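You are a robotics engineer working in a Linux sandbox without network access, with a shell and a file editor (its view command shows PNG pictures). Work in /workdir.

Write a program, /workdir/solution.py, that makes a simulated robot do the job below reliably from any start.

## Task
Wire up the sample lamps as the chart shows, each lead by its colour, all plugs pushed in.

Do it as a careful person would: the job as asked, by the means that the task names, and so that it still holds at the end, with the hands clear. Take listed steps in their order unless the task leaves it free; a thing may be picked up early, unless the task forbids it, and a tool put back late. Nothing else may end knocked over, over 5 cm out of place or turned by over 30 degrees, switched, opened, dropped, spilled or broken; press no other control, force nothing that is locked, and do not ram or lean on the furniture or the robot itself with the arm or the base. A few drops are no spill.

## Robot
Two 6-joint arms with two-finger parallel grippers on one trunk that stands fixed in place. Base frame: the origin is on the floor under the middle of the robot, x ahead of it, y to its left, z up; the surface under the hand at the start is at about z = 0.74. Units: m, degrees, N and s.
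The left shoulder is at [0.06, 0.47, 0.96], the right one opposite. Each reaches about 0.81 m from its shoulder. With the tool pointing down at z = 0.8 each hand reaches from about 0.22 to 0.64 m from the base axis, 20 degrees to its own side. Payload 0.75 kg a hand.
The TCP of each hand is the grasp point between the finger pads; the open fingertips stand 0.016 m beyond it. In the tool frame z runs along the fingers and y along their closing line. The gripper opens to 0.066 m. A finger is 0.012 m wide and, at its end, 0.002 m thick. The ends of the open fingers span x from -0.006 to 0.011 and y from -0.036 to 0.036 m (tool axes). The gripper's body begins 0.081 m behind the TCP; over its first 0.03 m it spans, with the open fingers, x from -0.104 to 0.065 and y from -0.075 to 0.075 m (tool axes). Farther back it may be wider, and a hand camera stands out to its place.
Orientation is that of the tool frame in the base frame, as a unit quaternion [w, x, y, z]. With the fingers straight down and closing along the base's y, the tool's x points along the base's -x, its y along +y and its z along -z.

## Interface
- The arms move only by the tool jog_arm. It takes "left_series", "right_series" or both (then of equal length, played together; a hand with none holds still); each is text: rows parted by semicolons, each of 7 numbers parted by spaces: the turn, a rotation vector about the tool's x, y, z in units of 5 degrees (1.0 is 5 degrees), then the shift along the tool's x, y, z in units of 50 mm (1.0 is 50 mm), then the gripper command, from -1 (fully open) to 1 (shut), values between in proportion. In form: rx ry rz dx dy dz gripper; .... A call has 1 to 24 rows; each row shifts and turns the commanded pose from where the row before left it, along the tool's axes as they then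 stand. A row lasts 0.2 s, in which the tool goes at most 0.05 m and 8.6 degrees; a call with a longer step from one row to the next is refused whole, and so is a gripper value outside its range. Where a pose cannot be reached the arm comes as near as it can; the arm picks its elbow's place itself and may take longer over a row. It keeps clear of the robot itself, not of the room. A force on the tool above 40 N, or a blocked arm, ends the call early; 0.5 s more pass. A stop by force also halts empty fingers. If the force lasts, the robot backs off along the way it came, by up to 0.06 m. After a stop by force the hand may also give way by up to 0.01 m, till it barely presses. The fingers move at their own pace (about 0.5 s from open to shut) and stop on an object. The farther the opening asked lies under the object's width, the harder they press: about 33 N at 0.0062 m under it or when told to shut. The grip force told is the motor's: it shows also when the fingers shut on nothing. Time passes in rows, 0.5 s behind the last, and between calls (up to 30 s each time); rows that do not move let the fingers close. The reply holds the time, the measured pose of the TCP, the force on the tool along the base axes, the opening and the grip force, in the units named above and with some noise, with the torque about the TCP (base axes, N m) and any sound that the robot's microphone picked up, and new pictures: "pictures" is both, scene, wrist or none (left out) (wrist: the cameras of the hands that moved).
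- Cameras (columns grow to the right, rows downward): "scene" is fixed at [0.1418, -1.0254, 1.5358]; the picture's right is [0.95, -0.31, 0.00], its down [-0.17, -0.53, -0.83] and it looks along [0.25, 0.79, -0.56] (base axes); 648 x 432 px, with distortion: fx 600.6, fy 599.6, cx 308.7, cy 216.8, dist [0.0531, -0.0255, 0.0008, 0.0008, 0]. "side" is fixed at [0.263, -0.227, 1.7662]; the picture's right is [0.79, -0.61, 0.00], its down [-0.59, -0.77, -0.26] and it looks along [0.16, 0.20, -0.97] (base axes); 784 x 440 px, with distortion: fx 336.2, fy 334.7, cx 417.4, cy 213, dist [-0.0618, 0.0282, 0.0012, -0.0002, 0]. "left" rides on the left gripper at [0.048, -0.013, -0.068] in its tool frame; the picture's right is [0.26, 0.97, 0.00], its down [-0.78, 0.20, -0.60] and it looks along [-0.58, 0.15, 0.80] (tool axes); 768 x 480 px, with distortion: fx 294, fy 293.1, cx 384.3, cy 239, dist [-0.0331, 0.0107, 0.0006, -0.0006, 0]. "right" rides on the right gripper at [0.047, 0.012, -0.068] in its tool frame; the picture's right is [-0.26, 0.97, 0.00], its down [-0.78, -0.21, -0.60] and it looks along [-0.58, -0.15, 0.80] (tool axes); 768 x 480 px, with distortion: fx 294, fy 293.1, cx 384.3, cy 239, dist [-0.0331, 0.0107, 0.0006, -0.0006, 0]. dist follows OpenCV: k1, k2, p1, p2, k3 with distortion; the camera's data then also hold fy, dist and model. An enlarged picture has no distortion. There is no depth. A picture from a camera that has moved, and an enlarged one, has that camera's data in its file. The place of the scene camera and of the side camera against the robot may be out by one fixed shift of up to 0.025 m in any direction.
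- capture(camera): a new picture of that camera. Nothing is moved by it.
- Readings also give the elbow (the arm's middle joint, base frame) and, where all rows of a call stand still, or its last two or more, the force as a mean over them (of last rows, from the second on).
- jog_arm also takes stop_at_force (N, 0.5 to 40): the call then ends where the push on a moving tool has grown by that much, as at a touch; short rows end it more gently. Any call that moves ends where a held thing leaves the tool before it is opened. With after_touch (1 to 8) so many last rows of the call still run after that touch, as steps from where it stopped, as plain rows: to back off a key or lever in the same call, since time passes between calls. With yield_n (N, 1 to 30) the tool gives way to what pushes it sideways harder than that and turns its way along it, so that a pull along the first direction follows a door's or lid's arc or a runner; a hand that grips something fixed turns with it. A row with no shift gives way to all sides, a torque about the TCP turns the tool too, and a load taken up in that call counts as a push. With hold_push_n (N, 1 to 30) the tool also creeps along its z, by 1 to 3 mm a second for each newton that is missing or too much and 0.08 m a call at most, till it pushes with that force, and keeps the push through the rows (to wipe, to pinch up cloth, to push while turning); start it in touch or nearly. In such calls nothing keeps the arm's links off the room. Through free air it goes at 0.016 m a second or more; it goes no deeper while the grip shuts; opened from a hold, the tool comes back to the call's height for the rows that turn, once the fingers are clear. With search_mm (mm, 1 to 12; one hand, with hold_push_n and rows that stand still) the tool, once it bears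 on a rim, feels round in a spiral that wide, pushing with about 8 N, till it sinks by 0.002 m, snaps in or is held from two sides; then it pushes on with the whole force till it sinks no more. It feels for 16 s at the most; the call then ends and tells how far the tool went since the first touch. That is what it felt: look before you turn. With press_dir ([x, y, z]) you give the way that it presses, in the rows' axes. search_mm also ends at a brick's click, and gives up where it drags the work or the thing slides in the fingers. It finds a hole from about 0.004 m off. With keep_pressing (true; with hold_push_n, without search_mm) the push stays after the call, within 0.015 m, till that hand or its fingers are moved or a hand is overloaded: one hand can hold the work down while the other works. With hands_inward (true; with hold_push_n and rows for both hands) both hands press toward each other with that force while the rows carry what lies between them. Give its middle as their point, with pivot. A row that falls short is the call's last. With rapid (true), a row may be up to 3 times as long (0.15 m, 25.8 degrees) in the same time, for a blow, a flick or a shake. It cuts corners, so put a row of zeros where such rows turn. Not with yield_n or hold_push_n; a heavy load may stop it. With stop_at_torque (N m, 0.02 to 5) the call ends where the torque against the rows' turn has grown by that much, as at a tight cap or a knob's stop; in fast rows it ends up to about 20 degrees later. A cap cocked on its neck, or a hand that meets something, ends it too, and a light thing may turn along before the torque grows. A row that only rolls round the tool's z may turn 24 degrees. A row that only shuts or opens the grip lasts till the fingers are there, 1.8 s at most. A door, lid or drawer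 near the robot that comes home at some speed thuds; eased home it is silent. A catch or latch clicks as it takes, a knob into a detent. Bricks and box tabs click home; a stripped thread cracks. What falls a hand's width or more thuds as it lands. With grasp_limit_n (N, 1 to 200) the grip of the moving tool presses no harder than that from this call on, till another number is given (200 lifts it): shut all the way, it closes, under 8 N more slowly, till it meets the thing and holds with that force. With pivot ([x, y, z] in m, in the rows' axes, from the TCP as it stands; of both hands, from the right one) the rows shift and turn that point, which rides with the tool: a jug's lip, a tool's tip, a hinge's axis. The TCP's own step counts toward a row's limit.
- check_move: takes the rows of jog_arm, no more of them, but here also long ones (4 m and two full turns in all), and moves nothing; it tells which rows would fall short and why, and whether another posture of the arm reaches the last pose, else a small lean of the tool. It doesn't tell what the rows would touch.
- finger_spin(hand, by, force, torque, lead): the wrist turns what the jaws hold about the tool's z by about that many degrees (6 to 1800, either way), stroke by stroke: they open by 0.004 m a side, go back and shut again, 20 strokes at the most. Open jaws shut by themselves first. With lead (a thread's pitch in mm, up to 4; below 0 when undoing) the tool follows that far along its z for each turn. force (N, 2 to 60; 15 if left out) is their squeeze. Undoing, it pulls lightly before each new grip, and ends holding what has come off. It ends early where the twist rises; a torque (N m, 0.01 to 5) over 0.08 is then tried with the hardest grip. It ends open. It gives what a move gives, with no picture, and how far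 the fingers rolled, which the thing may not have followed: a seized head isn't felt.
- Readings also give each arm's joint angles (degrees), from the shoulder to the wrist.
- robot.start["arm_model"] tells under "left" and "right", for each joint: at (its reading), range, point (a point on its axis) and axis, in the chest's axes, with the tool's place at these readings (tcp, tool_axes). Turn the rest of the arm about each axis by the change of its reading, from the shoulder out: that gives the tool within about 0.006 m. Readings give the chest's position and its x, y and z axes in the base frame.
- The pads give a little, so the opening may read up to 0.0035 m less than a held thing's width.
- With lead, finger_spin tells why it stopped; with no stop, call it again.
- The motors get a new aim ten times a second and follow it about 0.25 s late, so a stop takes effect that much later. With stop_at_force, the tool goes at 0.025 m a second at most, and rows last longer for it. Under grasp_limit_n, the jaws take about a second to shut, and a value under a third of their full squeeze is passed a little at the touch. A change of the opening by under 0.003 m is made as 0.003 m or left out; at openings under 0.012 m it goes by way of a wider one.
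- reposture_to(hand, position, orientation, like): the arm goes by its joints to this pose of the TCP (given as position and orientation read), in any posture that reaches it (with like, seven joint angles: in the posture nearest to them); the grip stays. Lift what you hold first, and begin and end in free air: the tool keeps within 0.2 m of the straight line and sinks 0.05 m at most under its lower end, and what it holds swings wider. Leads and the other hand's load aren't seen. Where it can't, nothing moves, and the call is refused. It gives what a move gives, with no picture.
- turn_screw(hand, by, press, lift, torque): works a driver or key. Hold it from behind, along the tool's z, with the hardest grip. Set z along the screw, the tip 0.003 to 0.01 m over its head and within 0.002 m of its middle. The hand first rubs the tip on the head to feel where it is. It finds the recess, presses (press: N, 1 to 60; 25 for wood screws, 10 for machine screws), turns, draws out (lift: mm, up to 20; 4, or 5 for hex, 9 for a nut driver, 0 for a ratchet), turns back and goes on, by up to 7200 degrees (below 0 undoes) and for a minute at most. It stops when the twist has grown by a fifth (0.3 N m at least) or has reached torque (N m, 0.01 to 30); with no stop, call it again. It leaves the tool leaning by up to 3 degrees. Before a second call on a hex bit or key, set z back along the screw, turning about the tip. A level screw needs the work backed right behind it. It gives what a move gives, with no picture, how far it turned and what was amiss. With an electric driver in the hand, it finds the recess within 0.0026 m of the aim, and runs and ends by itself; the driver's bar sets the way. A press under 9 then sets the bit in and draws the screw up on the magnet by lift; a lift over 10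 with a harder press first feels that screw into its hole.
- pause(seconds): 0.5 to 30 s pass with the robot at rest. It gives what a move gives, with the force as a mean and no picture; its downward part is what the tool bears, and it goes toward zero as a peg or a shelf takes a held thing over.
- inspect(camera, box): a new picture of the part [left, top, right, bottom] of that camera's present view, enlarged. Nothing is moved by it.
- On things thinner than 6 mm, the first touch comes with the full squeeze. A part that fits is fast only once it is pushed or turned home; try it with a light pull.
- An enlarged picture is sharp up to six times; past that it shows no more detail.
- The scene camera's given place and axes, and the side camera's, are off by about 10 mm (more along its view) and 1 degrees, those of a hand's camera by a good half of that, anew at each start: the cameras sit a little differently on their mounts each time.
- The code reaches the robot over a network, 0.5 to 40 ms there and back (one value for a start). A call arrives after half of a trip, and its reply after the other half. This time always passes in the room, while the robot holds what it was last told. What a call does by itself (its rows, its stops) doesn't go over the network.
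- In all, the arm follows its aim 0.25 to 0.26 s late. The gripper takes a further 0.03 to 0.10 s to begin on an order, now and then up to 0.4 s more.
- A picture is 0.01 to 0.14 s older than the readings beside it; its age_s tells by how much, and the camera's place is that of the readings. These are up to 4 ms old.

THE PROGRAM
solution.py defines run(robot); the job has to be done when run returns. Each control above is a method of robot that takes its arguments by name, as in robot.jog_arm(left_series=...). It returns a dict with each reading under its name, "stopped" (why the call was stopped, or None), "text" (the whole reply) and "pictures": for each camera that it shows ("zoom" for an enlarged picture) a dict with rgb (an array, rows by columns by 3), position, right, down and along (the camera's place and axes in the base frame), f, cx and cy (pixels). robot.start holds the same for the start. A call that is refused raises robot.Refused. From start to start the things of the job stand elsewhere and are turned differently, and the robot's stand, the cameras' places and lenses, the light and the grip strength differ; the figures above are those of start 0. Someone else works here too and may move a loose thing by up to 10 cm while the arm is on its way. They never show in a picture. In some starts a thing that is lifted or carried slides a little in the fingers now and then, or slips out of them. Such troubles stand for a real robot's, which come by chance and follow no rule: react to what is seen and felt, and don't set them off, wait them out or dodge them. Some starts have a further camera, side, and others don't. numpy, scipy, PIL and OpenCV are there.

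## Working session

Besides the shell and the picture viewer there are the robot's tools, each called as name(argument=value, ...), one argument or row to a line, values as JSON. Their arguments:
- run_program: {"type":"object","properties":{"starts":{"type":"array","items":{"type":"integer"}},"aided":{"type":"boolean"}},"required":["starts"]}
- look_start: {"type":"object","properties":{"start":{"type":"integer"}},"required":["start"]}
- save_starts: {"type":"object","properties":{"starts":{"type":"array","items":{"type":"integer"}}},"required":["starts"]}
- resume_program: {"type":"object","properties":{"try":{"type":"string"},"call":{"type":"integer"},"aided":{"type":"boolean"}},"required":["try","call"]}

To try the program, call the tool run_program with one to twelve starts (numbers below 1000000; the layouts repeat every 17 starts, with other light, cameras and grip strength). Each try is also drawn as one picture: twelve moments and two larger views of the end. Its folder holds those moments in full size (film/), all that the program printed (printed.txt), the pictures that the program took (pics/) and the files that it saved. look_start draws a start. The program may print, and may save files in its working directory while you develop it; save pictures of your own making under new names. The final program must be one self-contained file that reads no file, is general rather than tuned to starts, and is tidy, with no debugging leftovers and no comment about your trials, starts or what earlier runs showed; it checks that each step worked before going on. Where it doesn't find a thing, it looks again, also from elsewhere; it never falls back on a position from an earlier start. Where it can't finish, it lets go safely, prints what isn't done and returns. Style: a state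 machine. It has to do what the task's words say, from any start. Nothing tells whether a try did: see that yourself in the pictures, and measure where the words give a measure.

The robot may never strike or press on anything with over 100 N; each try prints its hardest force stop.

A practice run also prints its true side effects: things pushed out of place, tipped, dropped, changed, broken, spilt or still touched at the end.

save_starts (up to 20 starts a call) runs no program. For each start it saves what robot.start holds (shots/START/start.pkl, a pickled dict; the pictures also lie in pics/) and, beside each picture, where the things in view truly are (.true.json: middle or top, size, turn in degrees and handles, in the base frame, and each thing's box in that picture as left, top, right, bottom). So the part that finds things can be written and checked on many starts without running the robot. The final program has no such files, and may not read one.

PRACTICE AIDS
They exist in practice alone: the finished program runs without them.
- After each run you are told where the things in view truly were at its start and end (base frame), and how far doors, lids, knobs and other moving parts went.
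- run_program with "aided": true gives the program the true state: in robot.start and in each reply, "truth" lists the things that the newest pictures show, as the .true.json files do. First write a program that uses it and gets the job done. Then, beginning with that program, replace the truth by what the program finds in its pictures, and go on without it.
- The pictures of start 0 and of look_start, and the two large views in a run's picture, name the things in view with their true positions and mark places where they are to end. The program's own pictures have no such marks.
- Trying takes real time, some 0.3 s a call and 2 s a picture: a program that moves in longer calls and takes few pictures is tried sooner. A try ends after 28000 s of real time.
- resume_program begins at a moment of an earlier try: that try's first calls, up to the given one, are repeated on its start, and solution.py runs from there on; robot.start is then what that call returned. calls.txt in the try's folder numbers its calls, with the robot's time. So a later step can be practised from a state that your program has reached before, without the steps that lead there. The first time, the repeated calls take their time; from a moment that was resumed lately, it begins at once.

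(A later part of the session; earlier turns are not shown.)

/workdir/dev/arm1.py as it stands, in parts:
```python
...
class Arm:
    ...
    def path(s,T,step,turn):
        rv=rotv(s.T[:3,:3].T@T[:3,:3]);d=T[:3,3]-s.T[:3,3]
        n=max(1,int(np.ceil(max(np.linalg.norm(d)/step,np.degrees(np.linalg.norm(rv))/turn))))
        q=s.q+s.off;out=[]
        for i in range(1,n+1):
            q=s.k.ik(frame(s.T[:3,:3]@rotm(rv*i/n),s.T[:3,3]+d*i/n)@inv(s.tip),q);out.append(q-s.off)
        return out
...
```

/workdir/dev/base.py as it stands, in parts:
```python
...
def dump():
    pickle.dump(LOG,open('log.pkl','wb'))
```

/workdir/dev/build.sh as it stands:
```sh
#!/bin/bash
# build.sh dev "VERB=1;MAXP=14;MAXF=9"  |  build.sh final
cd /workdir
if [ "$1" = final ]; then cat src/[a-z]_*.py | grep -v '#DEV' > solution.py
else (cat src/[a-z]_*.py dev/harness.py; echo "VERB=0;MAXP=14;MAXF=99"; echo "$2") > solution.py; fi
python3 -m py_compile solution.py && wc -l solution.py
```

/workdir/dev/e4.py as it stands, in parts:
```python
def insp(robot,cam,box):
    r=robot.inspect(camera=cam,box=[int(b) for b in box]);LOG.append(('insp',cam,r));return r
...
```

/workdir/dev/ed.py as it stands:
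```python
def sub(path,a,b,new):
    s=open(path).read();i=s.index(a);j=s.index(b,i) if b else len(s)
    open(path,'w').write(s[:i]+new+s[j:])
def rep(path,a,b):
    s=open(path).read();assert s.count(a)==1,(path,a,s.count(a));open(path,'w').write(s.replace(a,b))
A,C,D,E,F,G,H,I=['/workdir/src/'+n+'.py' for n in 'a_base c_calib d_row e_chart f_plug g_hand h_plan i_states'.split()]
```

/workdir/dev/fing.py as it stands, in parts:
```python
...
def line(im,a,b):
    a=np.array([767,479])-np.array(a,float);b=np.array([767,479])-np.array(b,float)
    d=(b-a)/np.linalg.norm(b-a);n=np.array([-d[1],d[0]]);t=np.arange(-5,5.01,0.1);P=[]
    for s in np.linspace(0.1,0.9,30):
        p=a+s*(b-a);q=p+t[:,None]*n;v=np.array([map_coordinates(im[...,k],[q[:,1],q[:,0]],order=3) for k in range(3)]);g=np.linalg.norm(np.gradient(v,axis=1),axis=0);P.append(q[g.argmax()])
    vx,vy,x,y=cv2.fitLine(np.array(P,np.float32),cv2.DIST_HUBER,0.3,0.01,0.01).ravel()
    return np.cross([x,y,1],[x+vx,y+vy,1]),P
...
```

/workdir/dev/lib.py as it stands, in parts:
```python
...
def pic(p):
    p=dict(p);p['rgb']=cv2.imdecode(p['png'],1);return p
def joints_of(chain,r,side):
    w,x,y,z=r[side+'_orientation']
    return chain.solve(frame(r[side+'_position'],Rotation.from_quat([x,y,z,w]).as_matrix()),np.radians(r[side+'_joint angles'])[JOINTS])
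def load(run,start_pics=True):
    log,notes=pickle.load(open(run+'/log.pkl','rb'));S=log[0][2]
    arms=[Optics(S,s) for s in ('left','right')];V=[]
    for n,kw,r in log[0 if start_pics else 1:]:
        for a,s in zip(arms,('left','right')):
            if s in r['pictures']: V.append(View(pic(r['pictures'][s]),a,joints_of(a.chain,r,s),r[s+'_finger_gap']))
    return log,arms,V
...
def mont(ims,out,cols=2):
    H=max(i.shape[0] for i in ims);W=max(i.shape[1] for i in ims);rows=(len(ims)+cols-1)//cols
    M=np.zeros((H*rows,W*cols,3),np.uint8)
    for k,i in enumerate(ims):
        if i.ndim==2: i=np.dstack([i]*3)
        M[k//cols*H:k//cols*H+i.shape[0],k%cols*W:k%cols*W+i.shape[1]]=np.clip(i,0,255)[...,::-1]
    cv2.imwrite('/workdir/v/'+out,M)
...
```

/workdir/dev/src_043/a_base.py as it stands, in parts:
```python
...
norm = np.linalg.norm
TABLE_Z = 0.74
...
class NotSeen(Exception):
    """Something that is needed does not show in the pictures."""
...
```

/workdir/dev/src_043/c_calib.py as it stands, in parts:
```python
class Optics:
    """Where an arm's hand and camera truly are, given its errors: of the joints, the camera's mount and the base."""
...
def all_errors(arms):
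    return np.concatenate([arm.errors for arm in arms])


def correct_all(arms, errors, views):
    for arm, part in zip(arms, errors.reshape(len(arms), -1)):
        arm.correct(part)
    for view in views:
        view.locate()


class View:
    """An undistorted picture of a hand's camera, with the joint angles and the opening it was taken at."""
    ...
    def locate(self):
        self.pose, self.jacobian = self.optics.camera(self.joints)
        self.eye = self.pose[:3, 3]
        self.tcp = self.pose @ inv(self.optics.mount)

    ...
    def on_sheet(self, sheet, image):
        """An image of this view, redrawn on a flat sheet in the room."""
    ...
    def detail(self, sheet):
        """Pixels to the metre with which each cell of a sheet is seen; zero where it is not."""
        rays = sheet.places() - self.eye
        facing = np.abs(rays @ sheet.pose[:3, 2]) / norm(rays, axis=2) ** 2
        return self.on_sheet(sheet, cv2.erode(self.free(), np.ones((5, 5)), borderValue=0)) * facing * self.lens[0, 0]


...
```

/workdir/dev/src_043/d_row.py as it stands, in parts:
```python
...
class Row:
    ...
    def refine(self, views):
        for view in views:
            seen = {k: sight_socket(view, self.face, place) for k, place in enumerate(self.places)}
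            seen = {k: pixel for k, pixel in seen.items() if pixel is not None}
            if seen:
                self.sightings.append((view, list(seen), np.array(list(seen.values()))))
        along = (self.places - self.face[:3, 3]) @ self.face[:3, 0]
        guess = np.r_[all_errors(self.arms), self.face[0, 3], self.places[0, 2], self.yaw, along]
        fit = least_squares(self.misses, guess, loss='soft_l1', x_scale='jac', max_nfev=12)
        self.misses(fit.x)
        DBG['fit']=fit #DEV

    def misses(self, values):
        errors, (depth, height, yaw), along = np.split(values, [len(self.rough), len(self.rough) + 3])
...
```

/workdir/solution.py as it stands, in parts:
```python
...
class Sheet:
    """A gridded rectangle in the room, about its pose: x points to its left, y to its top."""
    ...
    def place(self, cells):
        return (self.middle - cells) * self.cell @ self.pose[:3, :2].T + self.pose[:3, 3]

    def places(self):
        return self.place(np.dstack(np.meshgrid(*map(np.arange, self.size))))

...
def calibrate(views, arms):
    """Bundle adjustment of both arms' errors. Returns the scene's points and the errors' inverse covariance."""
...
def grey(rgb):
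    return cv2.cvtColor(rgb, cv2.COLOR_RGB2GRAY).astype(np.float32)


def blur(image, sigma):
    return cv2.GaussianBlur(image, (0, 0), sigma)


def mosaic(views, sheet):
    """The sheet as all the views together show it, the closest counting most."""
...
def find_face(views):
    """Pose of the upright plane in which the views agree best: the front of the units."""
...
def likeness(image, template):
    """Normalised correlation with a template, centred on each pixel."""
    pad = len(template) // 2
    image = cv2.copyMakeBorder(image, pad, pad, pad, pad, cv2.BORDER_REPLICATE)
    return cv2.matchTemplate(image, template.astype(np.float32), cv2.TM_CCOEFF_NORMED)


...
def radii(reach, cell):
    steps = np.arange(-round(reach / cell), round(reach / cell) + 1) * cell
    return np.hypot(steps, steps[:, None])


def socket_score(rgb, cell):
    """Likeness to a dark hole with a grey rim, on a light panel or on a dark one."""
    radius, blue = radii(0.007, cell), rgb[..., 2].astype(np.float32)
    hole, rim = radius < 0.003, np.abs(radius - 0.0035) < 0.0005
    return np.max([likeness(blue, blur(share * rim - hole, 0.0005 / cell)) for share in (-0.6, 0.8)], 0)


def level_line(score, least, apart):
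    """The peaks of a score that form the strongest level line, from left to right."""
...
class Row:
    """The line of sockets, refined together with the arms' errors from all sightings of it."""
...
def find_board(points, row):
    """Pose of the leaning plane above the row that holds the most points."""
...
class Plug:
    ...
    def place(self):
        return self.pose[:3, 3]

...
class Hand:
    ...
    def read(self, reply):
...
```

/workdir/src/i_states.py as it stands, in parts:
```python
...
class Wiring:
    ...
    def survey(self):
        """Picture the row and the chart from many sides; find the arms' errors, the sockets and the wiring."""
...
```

```bash
cd /workdir; cat dev/lib.py; cat dev/y2.py; cat dev/show.py; cat src/e_chart.py
```

```text
import glob,pickle,sys,time,json,os
for f in sorted(glob.glob('/workdir/src/[a-i]_*.py')): exec(compile(open(f).read(),f,'exec'))
np.set_printoptions(precision=2,suppress=True,linewidth=200)
DBG={}
def pic(p):
    p=dict(p);p['rgb']=cv2.imdecode(p['png'],1);return p
def joints_of(chain,r,side):
    w,x,y,z=r[side+'_orientation']
    return chain.solve(frame(r[side+'_position'],Rotation.from_quat([x,y,z,w]).as_matrix()),np.radians(r[side+'_joint angles'])[JOINTS])
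def load(run,start_pics=True):
    log,notes=pickle.load(open(run+'/log.pkl','rb'));S=log[0][2]
    arms=[Optics(S,s) for s in ('left','right')];V=[]
    for n,kw,r in log[0 if start_pics else 1:]:
        for a,s in zip(arms,('left','right')):
            if s in r['pictures']: V.append(View(pic(r['pictures'][s]),a,joints_of(a.chain,r,s),r[s+'_finger_gap']))
    return log,arms,V
def cached(run):
    log,arms,V=load(run);E,pts=pickle.load(open(run+'/cal.pkl','rb'))
    for a,e in zip(arms,E): a.correct(e)
    for v in V: v.locate()
    return arms,V,pts
RUNS=sorted(glob.glob('/workdir/runs/01[0-2]_*'))
def mont(ims,out,cols=2):
    H=max(i.shape[0] for i in ims);W=max(i.shape[1] for i in ims);rows=(len(ims)+cols-1)//cols
    M=np.zeros((H*rows,W*cols,3),np.uint8)
    for k,i in enumerate(ims):
        if i.ndim==2: i=np.dstack([i]*3)
        M[k//cols*H:k//cols*H+i.shape[0],k%cols*W:k%cols*W+i.shape[1]]=np.clip(i,0,255)[...,::-1]
    cv2.imwrite('/workdir/v/'+out,M)
def to_sight(v,white):
    p=dict(rgb=v.rgb,f=v.lens[0,0],fy=v.lens[1,1],cx=v.lens[0,2],cy=v.lens[1,2]);return Sight(p,v.optics,v.joints,v.opening,white)
def draw(s,plugs,im=None):
    im=s.rgb.copy() if im is None else im
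    for p in plugs:
        P=s.outline(p.pose)[0]
        for u in s.project(carry(p.pose,P)): cv2.circle(im,tuple(np.int32(np.round(u))),0,(255,255,255),-1)
    return im
def truth(k):
    T={}
    for c in ('scene','left','right','side'):
        for t in json.load(open(f'/workdir/shots/{k}/pics/000_{c}.true.json'))['things']:
            if 'plug' in t['name']: T[tuple(t['centre'])]=t
    return list(T.values())
def replay(name):
    run=glob.glob('/workdir/runs/'+name+'*')[0];log,notes=pickle.load(open(run+'/log.pkl','rb'))
    _,errs,face,places,wanted,white=[n for n in notes if n[0]=='cal'][0];arms={}
    for s,e,w in zip(('left','right'),errs,white):
        a=arms[s]=Optics(log[0][2],s);a.correct(e);a.white=w
    def sight(i):
        while not log[i][2]['pictures']: i-=1
        r=log[i][2];s=list(r['pictures'])[0];a=arms[s]
        return Sight(pic(r['pictures'][s]),a,joints_of(a.chain,r,s),r[s+'_finger_gap'],a.white)
    row=Row.__new__(Row);row.face,row.places=face,places
    return log,notes,row,wanted,sight,open(run+'/lines.txt').read().split('\n')
# y2.py RUN:call ... : upright crops about the fingertips' aim
exec(open('/workdir/dev/lib.py').read())
ims=[]
for a in sys.argv[1:]:
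    r,c=a.split(':');log,notes,row,wanted,sight,lines=replay(r);s=sight(int(c))
    im=s.rgb[::-1,::-1][200:370,290:490];im=cv2.resize(im,None,fx=1.5,fy=1.5,interpolation=cv2.INTER_CUBIC)
    cv2.putText(im,a[-7:],(3,14),0,0.5,(255,255,0),1);ims.append(im)
mont(ims,'m1.png',4)
# show.py RUN call[:side] ...  -> v/m1.png (pictures turned upright)
import sys,pickle,cv2,numpy as np,glob
run=glob.glob('/workdir/runs/'+sys.argv[1]+'*')[0];log,notes=pickle.load(open(run+'/log.pkl','rb'));ims=[]
for a in sys.argv[2:]:
    i=int(a)
    while not log[i][2]['pictures']: i-=1
    for s,p in log[i][2]['pictures'].items():
        im=cv2.imdecode(p['png'],1)[::-1,::-1,::-1].copy();cv2.putText(im,f'{i} {s}',(5,20),0,0.6,(0,255,255),2);ims.append(im)
cols=2 if len(ims)>1 else 1;H,W=ims[0].shape[:2];M=np.zeros((H*((len(ims)+cols-1)//cols),W*cols,3),np.uint8)
for k,i in enumerate(ims): M[k//cols*H:k//cols*H+H,k%cols*W:k%cols*W+W]=i
if len(ims)>2: M=cv2.resize(M,None,fx=0.8,fy=0.8,interpolation=cv2.INTER_AREA)
cv2.imwrite('/workdir/v/m1.png',M)


def balanced(rgb, white):
    """A picture in units of a white. Where red is burnt out in a warm colour, it is estimated from the blue."""
    image = np.float32(rgb / white)
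    burnt = (rgb[..., 0] > 248) & (rgb[..., 1] < 220) & (rgb[..., 2] < 130)
    image[..., 0] = np.maximum(image[..., 0], 3 * image[..., 2] * burnt)
    return image


def colour_shares(rgb, light=1.0):
    """How much each pixel is of each lead colour. In rgb a lit background is (1, 1, 1); light is its local level."""
    hue, saturation, value = cv2.split(cv2.cvtColor(np.float32(rgb), cv2.COLOR_RGB2HSV))
    chroma = saturation * value
    shares = {'black': np.clip((0.72 - value / light) / 0.2, 0, 1) * np.clip((0.36 - saturation) / 0.2, 0, 1)}
    for colour, (low, high, least) in HUES.items():
        inside = (hue - low) % 360 < high - low
        shares[colour] = inside * np.clip((saturation - 0.15) / 0.35, 0, 1) * np.clip((chroma - least) / 0.15, 0, 1)
    return shares


def find_board(points, row):
    """Pose of the leaning plane above the row that holds the most points."""
    points = points[(points[:, 2] > TABLE_Z + 0.13) & (norm(points - row.face[:3, 3], axis=1) < 0.7)]
    if len(points) < 8:
        raise NotSeen('the chart')
    random, best = np.random.default_rng(0), np.zeros(len(points), bool)
    for _ in range(300):
        a, b, c = random.choice(points, 3, replace=False)
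        normal = np.cross(b - a, c - a)
        best = max(best, np.abs((points - a) @ normal) < 0.004 * norm(normal), key=np.sum)
    middle = points[best].mean(0)
    normal = np.linalg.svd(points[best] - middle)[2][2]
    normal *= np.sign(normal[0])
    return upright(middle, np.degrees(np.arctan2(normal[1], normal[0])), -np.degrees(np.arcsin(normal[2])))


def read_chart(views, points, row):
    """The lead colour for each socket that gets one. The chart's terminals run in the sockets' order."""
    sheet = Sheet(find_board(points, row), 1.1, 0.45, 0.001)
    chart = mosaic(views, sheet)
    ring = np.abs(radii(0.009, sheet.cell) - 0.0058) < 0.0011
    score = likeness(grey(chart), -blur(ring * 1.0, 1.2))
    terminals = level_line(score, 0.6, 8)
    best = np.sort(np.argsort(-score[terminals[:, 1], terminals[:, 0]])[:len(row.places)])
    if len(best) < len(row.places) or np.sum(score[terminals[:, 1], terminals[:, 0]] > 0.7) > len(row.places):
        raise NotSeen('as many terminals on the chart as sockets')
    wanted = {}
    for socket, (x, y) in enumerate(terminals[best]):
        below = chart[y + 21:y + 31, x - 14:x + 15]
        shares = colour_shares(balanced(below[:, 13:16], np.median(below, (0, 1))))
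        DBG.setdefault('chart',[]).append((np.median(below,(0,1)),below[:,14].mean(0),cv2.cvtColor(balanced(below[:,14:15],np.median(below,(0,1))),cv2.COLOR_RGB2HSV).mean((0,1)),max(s.mean() for s in shares.values()))) #DEV
        colour = max(shares, key=lambda name: shares[name].mean())
        if shares[colour].mean() > 0.4:
            wanted[socket] = colour
    if set(Counter(wanted.values()).values()) != {2}:
        raise NotSeen('both ends of each wire on the chart')
    return wanted
```

```bash
cd /workdir; cp dev/final_044.py solution.py; cat > dev/w1.py <<'E'
exec(open('/workdir/dev/lib.py').read())
run=glob.glob('/workdir/runs/'+sys.argv[1]+'*')[0]
log,arms,V=load(run);V=V[:int(sys.argv[2])]
points,cert=calibrate(V,arms)
face=find_face(V);print(face)
sheet=Sheet(face,1.1,0.06,0.0005);M=mosaic(V,sheet);sc=socket_score(M,sheet.cell)
sp=level_line(sc,0.55,20);print('socket scores',sc[sp[:,1],sp[:,0]]);print(sheet.place(sp)[:,1])
row=Row(V,arms,cert);print(len(row.places),row.places[:,1],row.face[:3,3],row.yaw)
sh=Sheet(find_board(points,row),1.1,0.45,0.001);chart=mosaic(V,sh);print(sh.pose)
ring = np.abs(radii(0.009, sh.cell) - 0.0058) < 0.0011
score = likeness(grey(chart), -blur(ring * 1.0, 1.2))
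t=level_line(score,0.45,8);print(score[t[:,1],t[:,0]]);print(t.T)
mont([M[:,:1100],M[:,1100:],chart],'m1.png',1) if 0 else cv2.imwrite('v/m1.png',np.clip(np.vstack([M[:,:1100],M[:,1100:],chart]),0,255)[...,::-1].astype(np.uint8))
E
python3 dev/w1.py 045_start250 22
```

```text
[[-0.01  0.    1.    0.51]
 [ 1.    0.    0.01  0.  ]
 [ 0.    1.    0.    0.78]
 [ 0.    0.    0.    1.  ]]
socket scores [0.97 0.97 0.98 0.98 0.57 0.93 0.95 0.94 0.94 0.95 0.95 0.95 0.97 0.97 0.98 0.98]
[ 0.42  0.38  0.31  0.27  0.23  0.21  0.17  0.1   0.06  0.02 -0.02 -0.09 -0.16 -0.2  -0.27 -0.31]
15 [ 0.42  0.38  0.31  0.27  0.21  0.17  0.1   0.06  0.02 -0.02 -0.09 -0.16 -0.2  -0.27 -0.31] [0.51 0.   0.77] 0.19725259336448978
[[-0.01  0.43  0.9   0.83]
 [ 1.    0.    0.01  0.08]
 [ 0.    0.9  -0.43  1.03]
 [ 0.    0.    0.    1.  ]]
[0.45 0.61 0.49 0.49 0.68 0.65 0.52 0.73 0.78 0.79 0.76 0.83 0.79 0.87 0.65 0.73 0.63 0.75 0.66]
[[ 35 142 276 328 356 401 428 473 500 547 574 602 630 679 728 755 801 828 829]
 [275 282 283 280 286 287 279 280 279 279 279 279 279 279 279 279 279 279 288]]
```

View /workdir/v/m1.png

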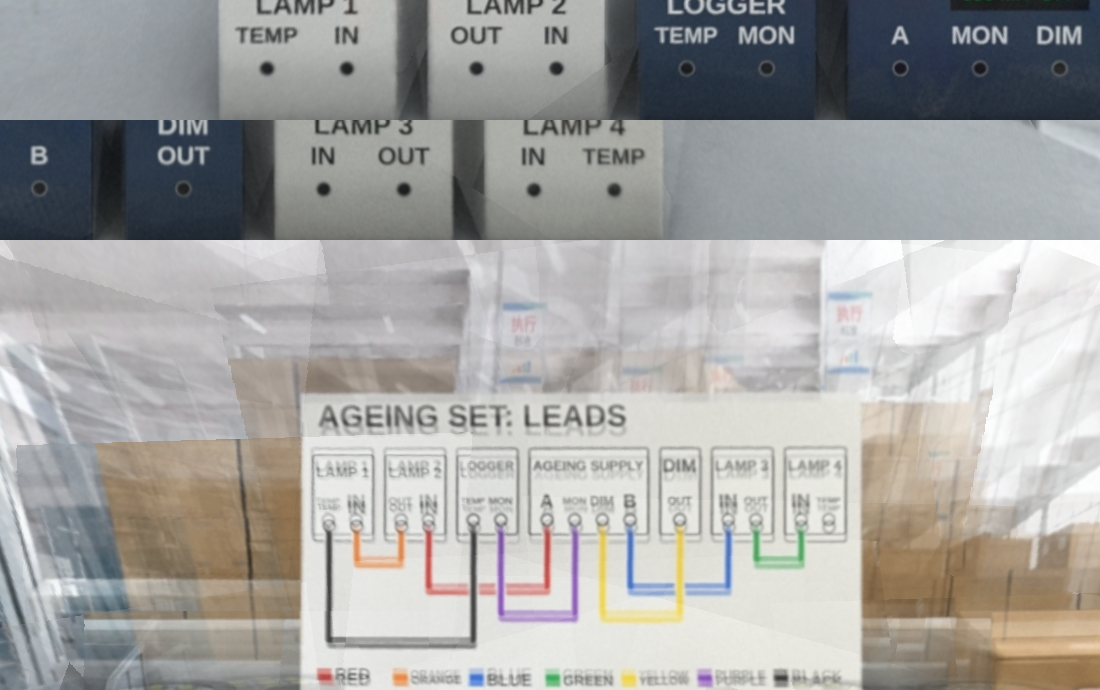

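```bash
cd /workdir; cat >> dev/w1.py <<'E'
ims=[]
for k,v in enumerate(V):
    d=v.detail(sh)[150:450,280:880]
    if (d>0).mean()<0.15: continue
    im=(v.on_sheet(sh,v.rgb)[150:450,280:880]*(d>0)[...,None]).astype(np.uint8).copy()
    cv2.line(im,(0,129),(600,129),(255,0,255),1);cv2.putText(im,f'{k} {np.median(d[d>0]):.0f} '+str(np.int32(np.degrees(v.joints))),(3,290),0,0.6,(255,0,0),2);ims.append(cv2.resize(im,None,fx=0.7,fy=0.7,interpolation=cv2.INTER_AREA))
mont(ims,'m2.png',3)
print(np.degrees(arms[0].errors[:6]),np.degrees(arms[1].errors[:6]))
E
python3 dev/w1.py 045_start250 22 | tail -1
```

```text
[ 0.19 -0.49  0.51 -1.71  1.47  1.57] [ 0.82 -0.84 -0.65 -2.38  1.55  0.03]
```

View /workdir/v/m2.png

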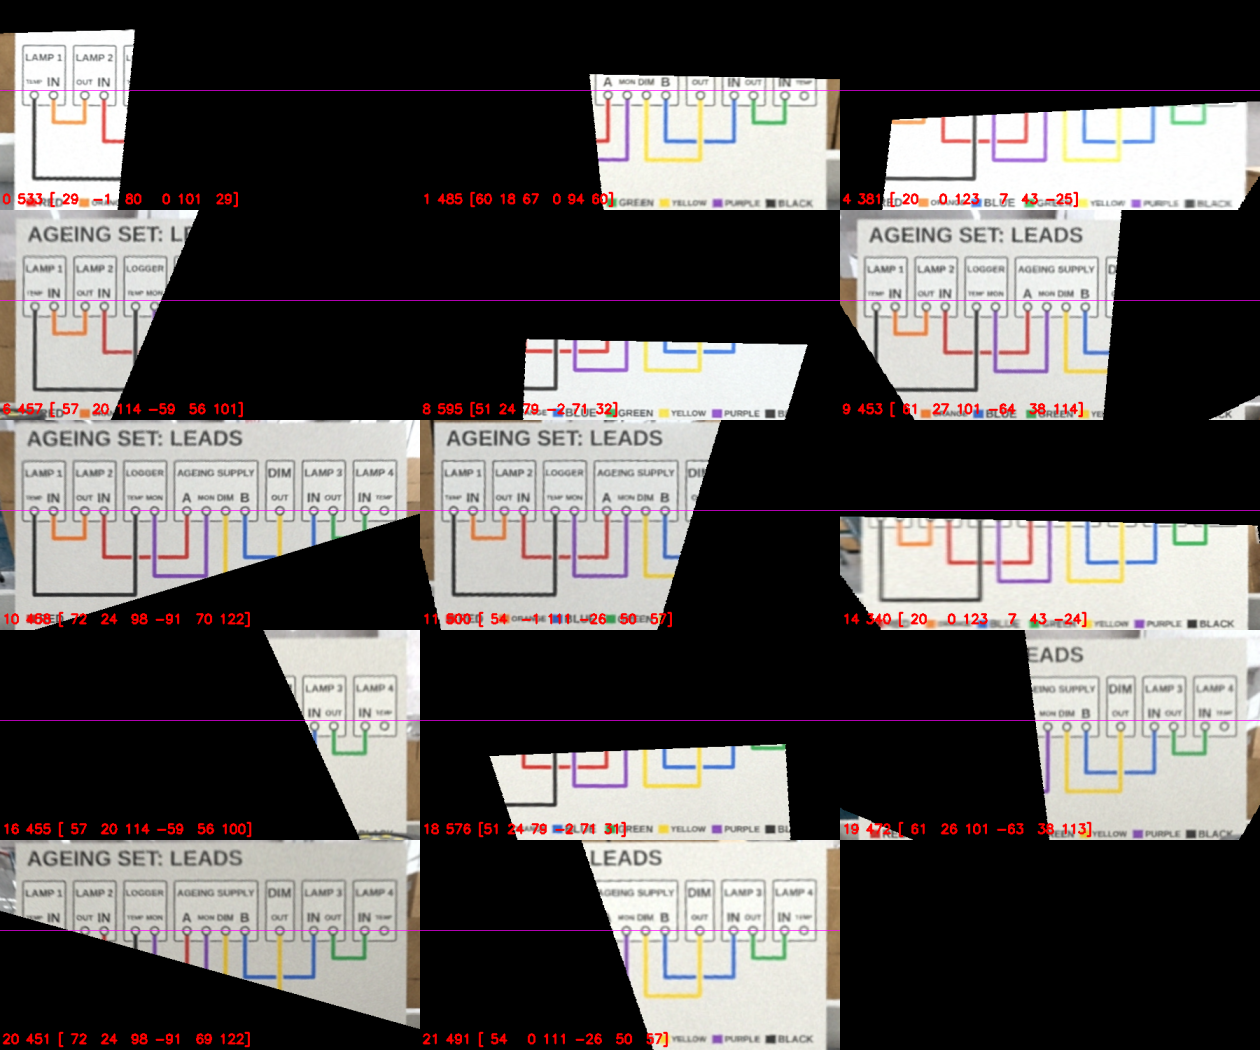

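```bash
cd /workdir; cat > dev/w2.py <<'E'
exec(open('/workdir/dev/lib.py').read())
# cache calibration of all DEV runs with full logs
runs=sorted(r for r in glob.glob('/workdir/runs/0[34]*_start*') if os.path.exists(r+'/log.pkl'))
k0,step=int(sys.argv[1]),int(sys.argv[2])
for run in runs[::-1][k0::step]:
    if os.path.exists(run+'/survey.pkl'): continue
    try:
        log,notes=pickle.load(open(run+'/log.pkl','rb'))
        if sum(bool(r['pictures']) for n,kw,r in log[:48])<21: continue
        log=log[:48];S=log[0][2];arms=[Optics(S,s) for s in ('left','right')];V=[]
        for n,kw,r in log:
            for a,s in zip(arms,('left','right')):
                if s in r['pictures'] and len(V)<22: V.append(View(pic(r['pictures'][s]),a,joints_of(a.chain,r,s),r[s+'_finger_gap']))
        points,cert=calibrate(V,arms);E0=all_errors(arms);row=Row(V,arms,cert)
        pickle.dump((log,E0,all_errors(arms),points,row.face,row.places),open(run+'/survey.pkl','wb'))
        P=find_board(points,row);q=points[(points[:, 2] > TABLE_Z + 0.13) & (norm(points - row.face[:3, 3], axis=1) < 0.7)]
        n=P[:3,2];print(run[-12:],len(row.places),len(q),np.sum(np.abs((q-P[:3,3])@n)<0.004),'x at z=1',round((P[0,3]+(P[2,3]-1)*n[2]/n[0]-row.face[0,3])*1000),'lean',round(-np.degrees(np.arcsin(n[2])),1),'yaw',round(np.degrees(np.arctan2(n[1],n[0])),1),flush=True)
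    except Exception as e: print(run,repr(e))
E
(OMP_NUM_THREADS=1 timeout 550 python3 dev/w2.py 0 2 > /tmp/a.txt &  OMP_NUM_THREADS=1 timeout 550 python3 dev/w2.py 1 2 > /tmp/b.txt; wait); cat /tmp/a.txt /tmp/b.txt | sort
```

```text
031_start155 15 55 54 x at z=1 313 lean 26.3 yaw -0.1
031_start159 15 65 64 x at z=1 309 lean 26.1 yaw -0.4
035_start176 15 55 55 x at z=1 308 lean 26.3 yaw -0.0
036_start188 15 76 76 x at z=1 312 lean 25.6 yaw -0.1
036_start190 15 50 49 x at z=1 313 lean 26.6 yaw -0.0
036_start191 15 40 40 x at z=1 310 lean 25.8 yaw 0.1
036_start192 15 63 63 x at z=1 311 lean 25.9 yaw -0.8
036_start193 15 86 86 x at z=1 311 lean 26.2 yaw -0.1
036_start194 15 60 60 x at z=1 312 lean 26.2 yaw -0.4
036_start196 15 77 77 x at z=1 311 lean 26.1 yaw 0.1
036_start197 15 61 61 x at z=1 312 lean 26.1 yaw -0.2
036_start199 15 60 60 x at z=1 305 lean 25.8 yaw 0.1
041_start198 15 47 46 x at z=1 310 lean 25.8 yaw -0.3
041_start200 15 39 39 x at z=1 308 lean 25.8 yaw 0.2
041_start201 15 55 55 x at z=1 311 lean 26.0 yaw 0.8
041_start202 15 24 24 x at z=1 312 lean 26.3 yaw 0.2
041_start203 15 47 47 x at z=1 312 lean 25.9 yaw -0.1
041_start204 15 46 46 x at z=1 307 lean 25.5 yaw -0.5
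041_start206 15 38 38 x at z=1 311 lean 25.9 yaw -0.1
041_start208 15 53 51 x at z=1 310 lean 25.7 yaw -0.1
041_start211 15 60 60 x at z=1 309 lean 26.0 yaw -0.3
041_start214 15 17 17 x at z=1 313 lean 26.7 yaw 0.1
042_start216 15 56 56 x at z=1 307 lean 26.1 yaw 0.5
042_start222 15 52 52 x at z=1 310 lean 25.8 yaw -0.0
042_start226 15 57 57 x at z=1 312 lean 26.2 yaw -0.5
042_start228 15 41 41 x at z=1 313 lean 26.6 yaw -0.6
042_start230 15 34 33 x at z=1 313 lean 25.6 yaw 0.7
045_start250 15 62 62 x at z=1 304 lean 25.7 yaw 0.6
```

```bash
cd /workdir; cat > dev/w3.py <<'E'
exec(open('/workdir/dev/lib.py').read())
def survey_of(run):
    log,E0,E1,points,face,places=pickle.load(open(run+'/survey.pkl','rb'));S=log[0][2];arms=[Optics(S,s) for s in ('left','right')];V=[]
    for n,kw,r in log:
        for a,s in zip(arms,('left','right')):
            if s in r['pictures'] and len(V)<22: V.append(View(pic(r['pictures'][s]),a,joints_of(a.chain,r,s),r[s+'_finger_gap']))
    row=Row.__new__(Row);row.face,row.places=face,places
    return arms,V,E0,E1,points,row
if __name__=='__main__' and sys.argv[0].endswith('w3.py'):
  for run in sorted(glob.glob('/workdir/runs/*/survey.pkl')):
    run=os.path.dirname(run);arms,V,E0,E1,points,row=survey_of(run);out=[]
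    for E in E0,E1:
        correct_all(arms,E,V)
        sh=Sheet(find_board(points,row),1.1,0.45,0.001);chart=mosaic(V,sh)
        ring = np.abs(radii(0.009, sh.cell) - 0.0058) < 0.0011
        score = likeness(grey(chart), -blur(ring * 1.0, 1.2));t=level_line(score,0.45,8);s=np.sort(score[t[:,1],t[:,0]])[::-1]
        out.append(f'mean {s[:15].mean():.2f} 15th {s[14]:.2f} 16th {s[15] if len(s)>15 else 0:.2f}')
    d=(E1-E0).reshape(2,-1)
    print(run[-12:],*out,np.degrees(d[:,1:3]).ravel(),d[:,14]*1000,np.degrees(d[:,16]),sep=' | ')
E
python3 dev/w3.py
```

```text
031_start155 | mean 0.87 15th 0.75 16th 0.54 | mean 0.87 15th 0.75 16th 0.56 | [-0.11  0.2   0.03 -0.03] | [-0.1   0.92] | [-0.11  0.01]
031_start159 | mean 0.85 15th 0.70 16th 0.54 | mean 0.86 15th 0.71 16th 0.47 | [ 0.    0.   -0.09  0.1 ] | [-1.17  1.34] | [-0.04 -0.  ]
035_start176 | mean 0.84 15th 0.74 16th 0.47 | mean 0.83 15th 0.72 16th 0.53 | [ 0.06  0.01  0.05 -0.05] | [-1.75  1.09] | [-0.03  0.07]
036_start188 | mean 0.87 15th 0.76 16th 0.48 | mean 0.87 15th 0.74 16th 0.49 | [-0.04  0.04  0.07 -0.15] | [-0.   -1.24] | [0.07 0.04]
036_start190 | mean 0.83 15th 0.64 16th 0.51 | mean 0.83 15th 0.64 16th 0.50 | [-0.03 -0.11 -0.03 -0.08] | [-1.15  0.15] | [0.04 0.02]
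036_start191 | mean 0.87 15th 0.75 16th 0.49 | mean 0.86 15th 0.73 16th 0.00 | [-0.2  -0.08  0.07 -0.04] | [-0.07 -0.4 ] | [ 0.24 -0.12]
036_start192 | mean 0.87 15th 0.80 16th 0.48 | mean 0.88 15th 0.81 16th 0.50 | [ 0.06  0.05  0.04 -0.05] | [0.72 0.18] | [-0.08 -0.03]
036_start193 | mean 0.86 15th 0.76 16th 0.48 | mean 0.86 15th 0.75 16th 0.47 | [ 0.05  0.1   0.06 -0.09] | [0.46 1.13] | [-0.02 -0.05]
036_start194 | mean 0.89 15th 0.78 16th 0.52 | mean 0.88 15th 0.78 16th 0.52 | [ 0.09 -0.09  0.01 -0.07] | [ 0.58 -0.21] | [-0.03  0.  ]
036_start196 | mean 0.87 15th 0.74 16th 0.46 | mean 0.86 15th 0.74 16th 0.46 | [ 0.19 -0.07 -0.02 -0.08] | [1.63 0.65] | [-0.14 -0.01]
036_start197 | mean 0.87 15th 0.72 16th 0.47 | mean 0.86 15th 0.72 16th 0.48 | [-0.05  0.   -0.11 -0.05] | [0.05 0.86] | [-0.09  0.  ]
036_start199 | mean 0.87 15th 0.77 16th 0.53 | mean 0.87 15th 0.77 16th 0.50 | [ 0.03  0.07 -0.1   0.05] | [-1.52 -3.07] | [0.19 0.19]
041_start198 | mean 0.86 15th 0.74 16th 0.49 | mean 0.87 15th 0.76 16th 0.49 | [ 0.03 -0.18 -0.02  0.06] | [-0.64  0.2 ] | [ 0.14 -0.03]
041_start200 | mean 0.87 15th 0.77 16th 0.55 | mean 0.86 15th 0.75 16th 0.53 | [-0.03 -0.07 -0.1   0.07] | [-0.37 -0.88] | [0.12 0.05]
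041_start201 | mean 0.88 15th 0.74 16th 0.49 | mean 0.87 15th 0.73 16th 0.48 | [-0.03  0.09 -0.04  0.04] | [1.01 0.43] | [-0.13 -0.04]
041_start202 | mean 0.88 15th 0.74 16th 0.47 | mean 0.87 15th 0.72 16th 0.48 | [ 0.17 -0.13  0.1  -0.03] | [-0.47  0.24] | [ 0.07 -0.05]
041_start203 | mean 0.88 15th 0.74 16th 0.56 | mean 0.87 15th 0.72 16th 0.51 | [-0.04  0.05 -0.1   0.22] | [-0.35  1.4 ] | [-0.05 -0.07]
041_start204 | mean 0.88 15th 0.76 16th 0.47 | mean 0.88 15th 0.78 16th 0.46 | [-0.03 -0.23 -0.01 -0.02] | [-1.12 -0.32] | [0.15 0.03]
041_start206 | mean 0.89 15th 0.75 16th 0.55 | mean 0.87 15th 0.73 16th 0.54 | [-0.11 -0.    0.14 -0.02] | [0.45 0.43] | [ 0.07 -0.19]
041_start208 | mean 0.88 15th 0.75 16th 0.52 | mean 0.87 15th 0.76 16th 0.53 | [-0.06  0.04 -0.2   0.16] | [ 0.49 -1.87] | [0.11 0.04]
041_start211 | mean 0.88 15th 0.79 16th 0.52 | mean 0.88 15th 0.78 16th 0.53 | [0.13 0.24 0.03 0.1 ] | [-1.52  0.34] | [-0.15  0.14]
041_start214 | mean 0.89 15th 0.79 16th 0.49 | mean 0.89 15th 0.79 16th 0.49 | [ 0.   -0.28  0.02 -0.04] | [-0.    0.98] | [ 0.1  -0.17]
042_start216 | mean 0.87 15th 0.76 16th 0.48 | mean 0.87 15th 0.76 16th 0.52 | [-0.   -0.15 -0.03  0.05] | [-0.71 -1.77] | [0.21 0.1 ]
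042_start222 | mean 0.87 15th 0.76 16th 0.54 | mean 0.87 15th 0.77 16th 0.48 | [ 0.06 -0.08  0.07  0.06] | [-1.07  1.08] | [ 0.02 -0.03]
042_start226 | mean 0.88 15th 0.78 16th 0.52 | mean 0.87 15th 0.76 16th 0.52 | [-0.08  0.07 -0.14  0.  ] | [-0.93 -0.55] | [-0.09  0.21]
042_start228 | mean 0.88 15th 0.78 16th 0.52 | mean 0.88 15th 0.76 16th 0.51 | [-0.14  0.12 -0.41  0.01] | [-0.58  0.39] | [-0.12  0.19]
042_start230 | mean 0.88 15th 0.77 16th 0.00 | mean 0.88 15th 0.79 16th 0.50 | [ 0.12 -0.19 -0.08 -0.01] | [1.7  1.32] | [-0.18 -0.17]
045_start250 | mean 0.86 15th 0.77 16th 0.48 | mean 0.85 15th 0.73 16th 0.61 | [ 0.11 -0.05 -0.11  0.03] | [-2.2  -3.01] | [0.21 0.38]
```

```bash
cd /workdir; cat > dev/w4.py <<'E'
exec(open('/workdir/dev/w3.py').read())
for run in sorted(glob.glob('/workdir/runs/*/survey.pkl')):
    run=os.path.dirname(run);arms,V,E0,E1,points,row=survey_of(run);out=[]
    correct_all(arms,E1,V)
    sh=Sheet(find_board(points,row),1.1,0.45,0.001);chart=mosaic(V,sh)
    ring = np.abs(radii(0.009, sh.cell) - 0.0058) < 0.0011
    wire=np.zeros(ring.shape);wire[15:,7:12]=1
    for tm in [0],[0,1],[0,2],[0,1,2]:
        score = np.max([likeness(grey(chart), -blur(np.maximum(ring,wire*k) * 1.0, 1.2)) for k in tm],0);t=level_line(score,0.4,8);s=np.sort(score[t[:,1],t[:,0]])[::-1]
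        out.append(f'{s[:15].mean():.2f} {s[14]:.2f} {s[15] if len(s)>15 else 0:.2f}')
    print(run[-12:],*out,sep=' | ')
E
python3 dev/w4.py
```

```text
031_start155 | 0.87 0.75 0.56 | 0.96 0.94 0.56 | 0.91 0.86 0.56 | 0.96 0.94 0.56
031_start159 | 0.86 0.71 0.54 | 0.97 0.94 0.54 | 0.92 0.87 0.54 | 0.97 0.94 0.54
035_start176 | 0.83 0.72 0.47 | 0.96 0.92 0.50 | 0.92 0.88 0.60 | 0.96 0.92 0.60
036_start188 | 0.87 0.74 0.49 | 0.97 0.93 0.53 | 0.92 0.88 0.59 | 0.97 0.93 0.58
036_start190 | 0.83 0.64 0.51 | 0.97 0.95 0.55 | 0.92 0.87 0.55 | 0.97 0.96 0.55
036_start191 | 0.86 0.73 0.49 | 0.96 0.95 0.56 | 0.91 0.86 0.54 | 0.96 0.95 0.58
036_start192 | 0.88 0.81 0.50 | 0.96 0.92 0.51 | 0.90 0.86 0.64 | 0.96 0.92 0.64
036_start193 | 0.86 0.75 0.47 | 0.97 0.94 0.57 | 0.92 0.88 0.62 | 0.97 0.94 0.62
036_start194 | 0.88 0.78 0.52 | 0.96 0.93 0.52 | 0.90 0.84 0.59 | 0.96 0.93 0.59
036_start196 | 0.86 0.74 0.46 | 0.97 0.93 0.48 | 0.91 0.87 0.58 | 0.97 0.93 0.58
036_start197 | 0.86 0.72 0.48 | 0.97 0.95 0.56 | 0.92 0.88 0.62 | 0.97 0.95 0.62
036_start199 | 0.87 0.77 0.50 | 0.97 0.92 0.55 | 0.91 0.88 0.61 | 0.97 0.92 0.61
041_start198 | 0.87 0.76 0.49 | 0.97 0.95 0.58 | 0.92 0.88 0.56 | 0.97 0.95 0.58
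041_start200 | 0.86 0.75 0.53 | 0.96 0.92 0.47 | 0.91 0.88 0.56 | 0.96 0.92 0.56
041_start201 | 0.87 0.73 0.45 | 0.97 0.93 0.60 | 0.91 0.86 0.62 | 0.97 0.93 0.62
041_start202 | 0.87 0.72 0.48 | 0.96 0.93 0.51 | 0.90 0.84 0.58 | 0.96 0.93 0.58
041_start203 | 0.87 0.72 0.51 | 0.97 0.94 0.56 | 0.91 0.86 0.76 | 0.97 0.94 0.76
041_start204 | 0.88 0.78 0.46 | 0.96 0.93 0.49 | 0.91 0.85 0.58 | 0.96 0.93 0.58
041_start206 | 0.87 0.73 0.54 | 0.96 0.94 0.54 | 0.91 0.86 0.64 | 0.96 0.94 0.64
041_start208 | 0.87 0.76 0.53 | 0.96 0.94 0.57 | 0.91 0.87 0.66 | 0.96 0.94 0.66
041_start211 | 0.88 0.78 0.53 | 0.97 0.93 0.57 | 0.90 0.85 0.71 | 0.97 0.93 0.59
041_start214 | 0.89 0.79 0.49 | 0.96 0.93 0.49 | 0.90 0.84 0.64 | 0.96 0.93 0.64
042_start216 | 0.87 0.76 0.52 | 0.97 0.93 0.56 | 0.92 0.89 0.57 | 0.97 0.93 0.57
042_start222 | 0.87 0.77 0.49 | 0.96 0.92 0.61 | 0.91 0.87 0.62 | 0.96 0.92 0.62
042_start226 | 0.87 0.76 0.52 | 0.96 0.95 0.52 | 0.91 0.86 0.54 | 0.96 0.95 0.54
042_start228 | 0.88 0.76 0.51 | 0.96 0.94 0.57 | 0.90 0.86 0.61 | 0.96 0.94 0.61
042_start230 | 0.88 0.79 0.50 | 0.96 0.92 0.55 | 0.91 0.85 0.61 | 0.96 0.92 0.61
045_start250 | 0.85 0.73 0.61 | 0.96 0.94 0.61 | 0.91 0.87 0.61 | 0.96 0.94 0.61
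```

```bash
cd /workdir; python3 - <<'E'
exec(open('dev/ed.py').read())
rep(D,"""        self.misses(fit.x)
""","""        self.misses(fit.x)
        for view in views:
            view.locate()
""")
sub(E,"def read_chart","    wanted = {}",'''def terminal_score(chart, cell):
    """Likeness to a drawn ring, with or without a wire that leaves it downward."""
    ring = np.abs(radii(0.009, cell) - 0.0058) < 0.0011
    down, across = (np.indices(ring.shape) - len(ring) // 2) * cell
    wire = (down > 0.0055) & (np.abs(across) < 0.0025)
    return np.max([likeness(grey(chart), -blur(ink * 1.0, 0.0012 / cell)) for ink in (ring, ring | wire)], 0)


def read_chart(views, points, row):
    """The lead colour for each socket that gets one. The chart's terminals run in the sockets' order."""
    sheet = Sheet(find_board(points, row), 1.1, 0.45, 0.001)
    chart = mosaic(views, sheet)
    score = terminal_score(chart, sheet.cell)
    terminals = level_line(score, 0.7, 8)
    scores = score[terminals[:, 1], terminals[:, 0]]
    best = np.sort(np.argsort(-scores)[:len(row.places)])
    if not np.sum(scores > 0.85) <= len(row.places) <= len(scores):
        raise NotSeen('as many terminals on the chart as sockets')
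''')
E
sed -n '/^class Row/,$p' src/d_row.py | grep -n "refine\|locate"; cat > dev/w4.py <<'E'
exec(open('/workdir/dev/w3.py').read())
res=Counter()
for run in sorted(glob.glob('/workdir/runs/*/survey.pkl')):
    run=os.path.dirname(run);arms,V,E0,E1,points,row=survey_of(run);DBG.clear()
    correct_all(arms,E1,V);w=read_chart(V,points,row);res[tuple(w.items())]+=1
    sh=[c[3] for c in DBG['chart']];sc=socket_score(mosaic(V,Sheet(row.face,1.1,0.06,0.0005)),0.0005);t=level_line(sc,0.4,20);s=np.sort(sc[t[:,1],t[:,0]])[::-1]
    print(run[-3:],f'{min(sh[:14]):.2f}/{sh[14]:.2f} {s[14]:.2f}/{s[15]:.2f}',end='; ')
print(res)
E
python3 dev/w4.py
```

```text
2:    """The line of sockets, refined together with the arms' errors from all sightings of it."""
11:        self.refine(views)
25:    def refine(self, views):
36:            view.locate()
155 0.86/0.00 0.91/0.57; 159 0.78/0.00 0.92/0.52; 176 0.67/0.00 0.92/0.59; 188 0.85/0.00 0.92/0.47; 190 0.66/0.00 0.91/0.51; 191 0.90/0.00 0.92/0.45; 192 0.86/0.00 0.91/0.56; 193 0.71/0.00 0.92/0.53; 194 0.96/0.00 0.88/0.59; 196 0.87/0.00 0.92/0.61; 197 0.80/0.00 0.92/0.61; 199 0.90/0.00 0.90/0.53; 198 0.84/0.00 0.92/0.49; 200 0.81/0.00 0.94/0.57; 201 0.87/0.00 0.92/0.54; 202 0.92/0.00 0.92/0.60; 203 0.77/0.00 0.94/0.60; 204 0.87/0.00 0.90/0.46; 206 0.91/0.00 0.90/0.58; 208 0.87/0.00 0.90/0.53; 211 0.86/0.00 0.91/0.59; Traceback (most recent call last):
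  File "/workdir/dev/w4.py", line 7, in <module>
    print(run[-3:],f'{min(sh[:14]):.2f}/{sh[14]:.2f} {s[14]:.2f}/{s[15]:.2f}',end='; ')
                                                                  ~^^^^
IndexError: index 15 is out of bounds for axis 0 with size 15
```

```bash
cd /workdir; sed -i 's/{s\[15\]:.2f}/{s[15:16]}/' dev/w4.py; python3 dev/w4.py | tail -c 520; bash dev/build.sh final; awk 'length>120' solution.py; cp solution.py dev/final_046.py
cat > dev/insp.py <<'E'
# insp.py BATCH [first last] -> v/m1.png: the left hand's two inspection pictures of each try, upright
import sys,glob,cv2,numpy as np
runs=sorted(glob.glob(f'/workdir/runs/{sys.argv[1]}_*'))
if len(sys.argv)>2: runs=runs[int(sys.argv[2]):int(sys.argv[3])]
rows=[]
for r in runs:
    L=sorted(glob.glob(r+'/pics/*_left.png'))[-2:];R=sorted(glob.glob(r+'/pics/*_right.png'))[-2:]
    ims=[cv2.imread(f)[::-1,::-1][215:400,130:640].copy() for f in (L[1],L[0],R[0])]
    cv2.putText(ims[0],r[-3:],(3,18),0,0.7,(0,255,255),2);rows.append(np.hstack(ims))
cv2.imwrite('/workdir/v/m1.png',np.vstack(rows))
E
python3 dev/insp.py 044 0 5
```

```text
7/0.00 0.94/[0.6]; 204 0.87/0.00 0.90/[0.46]; 206 0.91/0.00 0.90/[0.58]; 208 0.87/0.00 0.90/[0.53]; 211 0.86/0.00 0.91/[0.59]; 214 0.86/0.00 0.90/[]; 216 0.77/0.00 0.90/[]; 222 0.82/0.00 0.93/[]; 226 0.93/0.00 0.91/[0.59]; 228 0.94/0.00 0.92/[0.58]; 230 0.85/0.00 0.92/[0.43]; 250 0.81/0.00 0.92/[0.42]; Counter({((0, 'black'), (1, 'orange'), (2, 'orange'), (3, 'red'), (4, 'black'), (5, 'purple'), (6, 'red'), (7, 'purple'), (8, 'yellow'), (9, 'blue'), (10, 'yellow'), (11, 'blue'), (12, 'green'), (13, 'green')): 28})
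1504 solution.py
```

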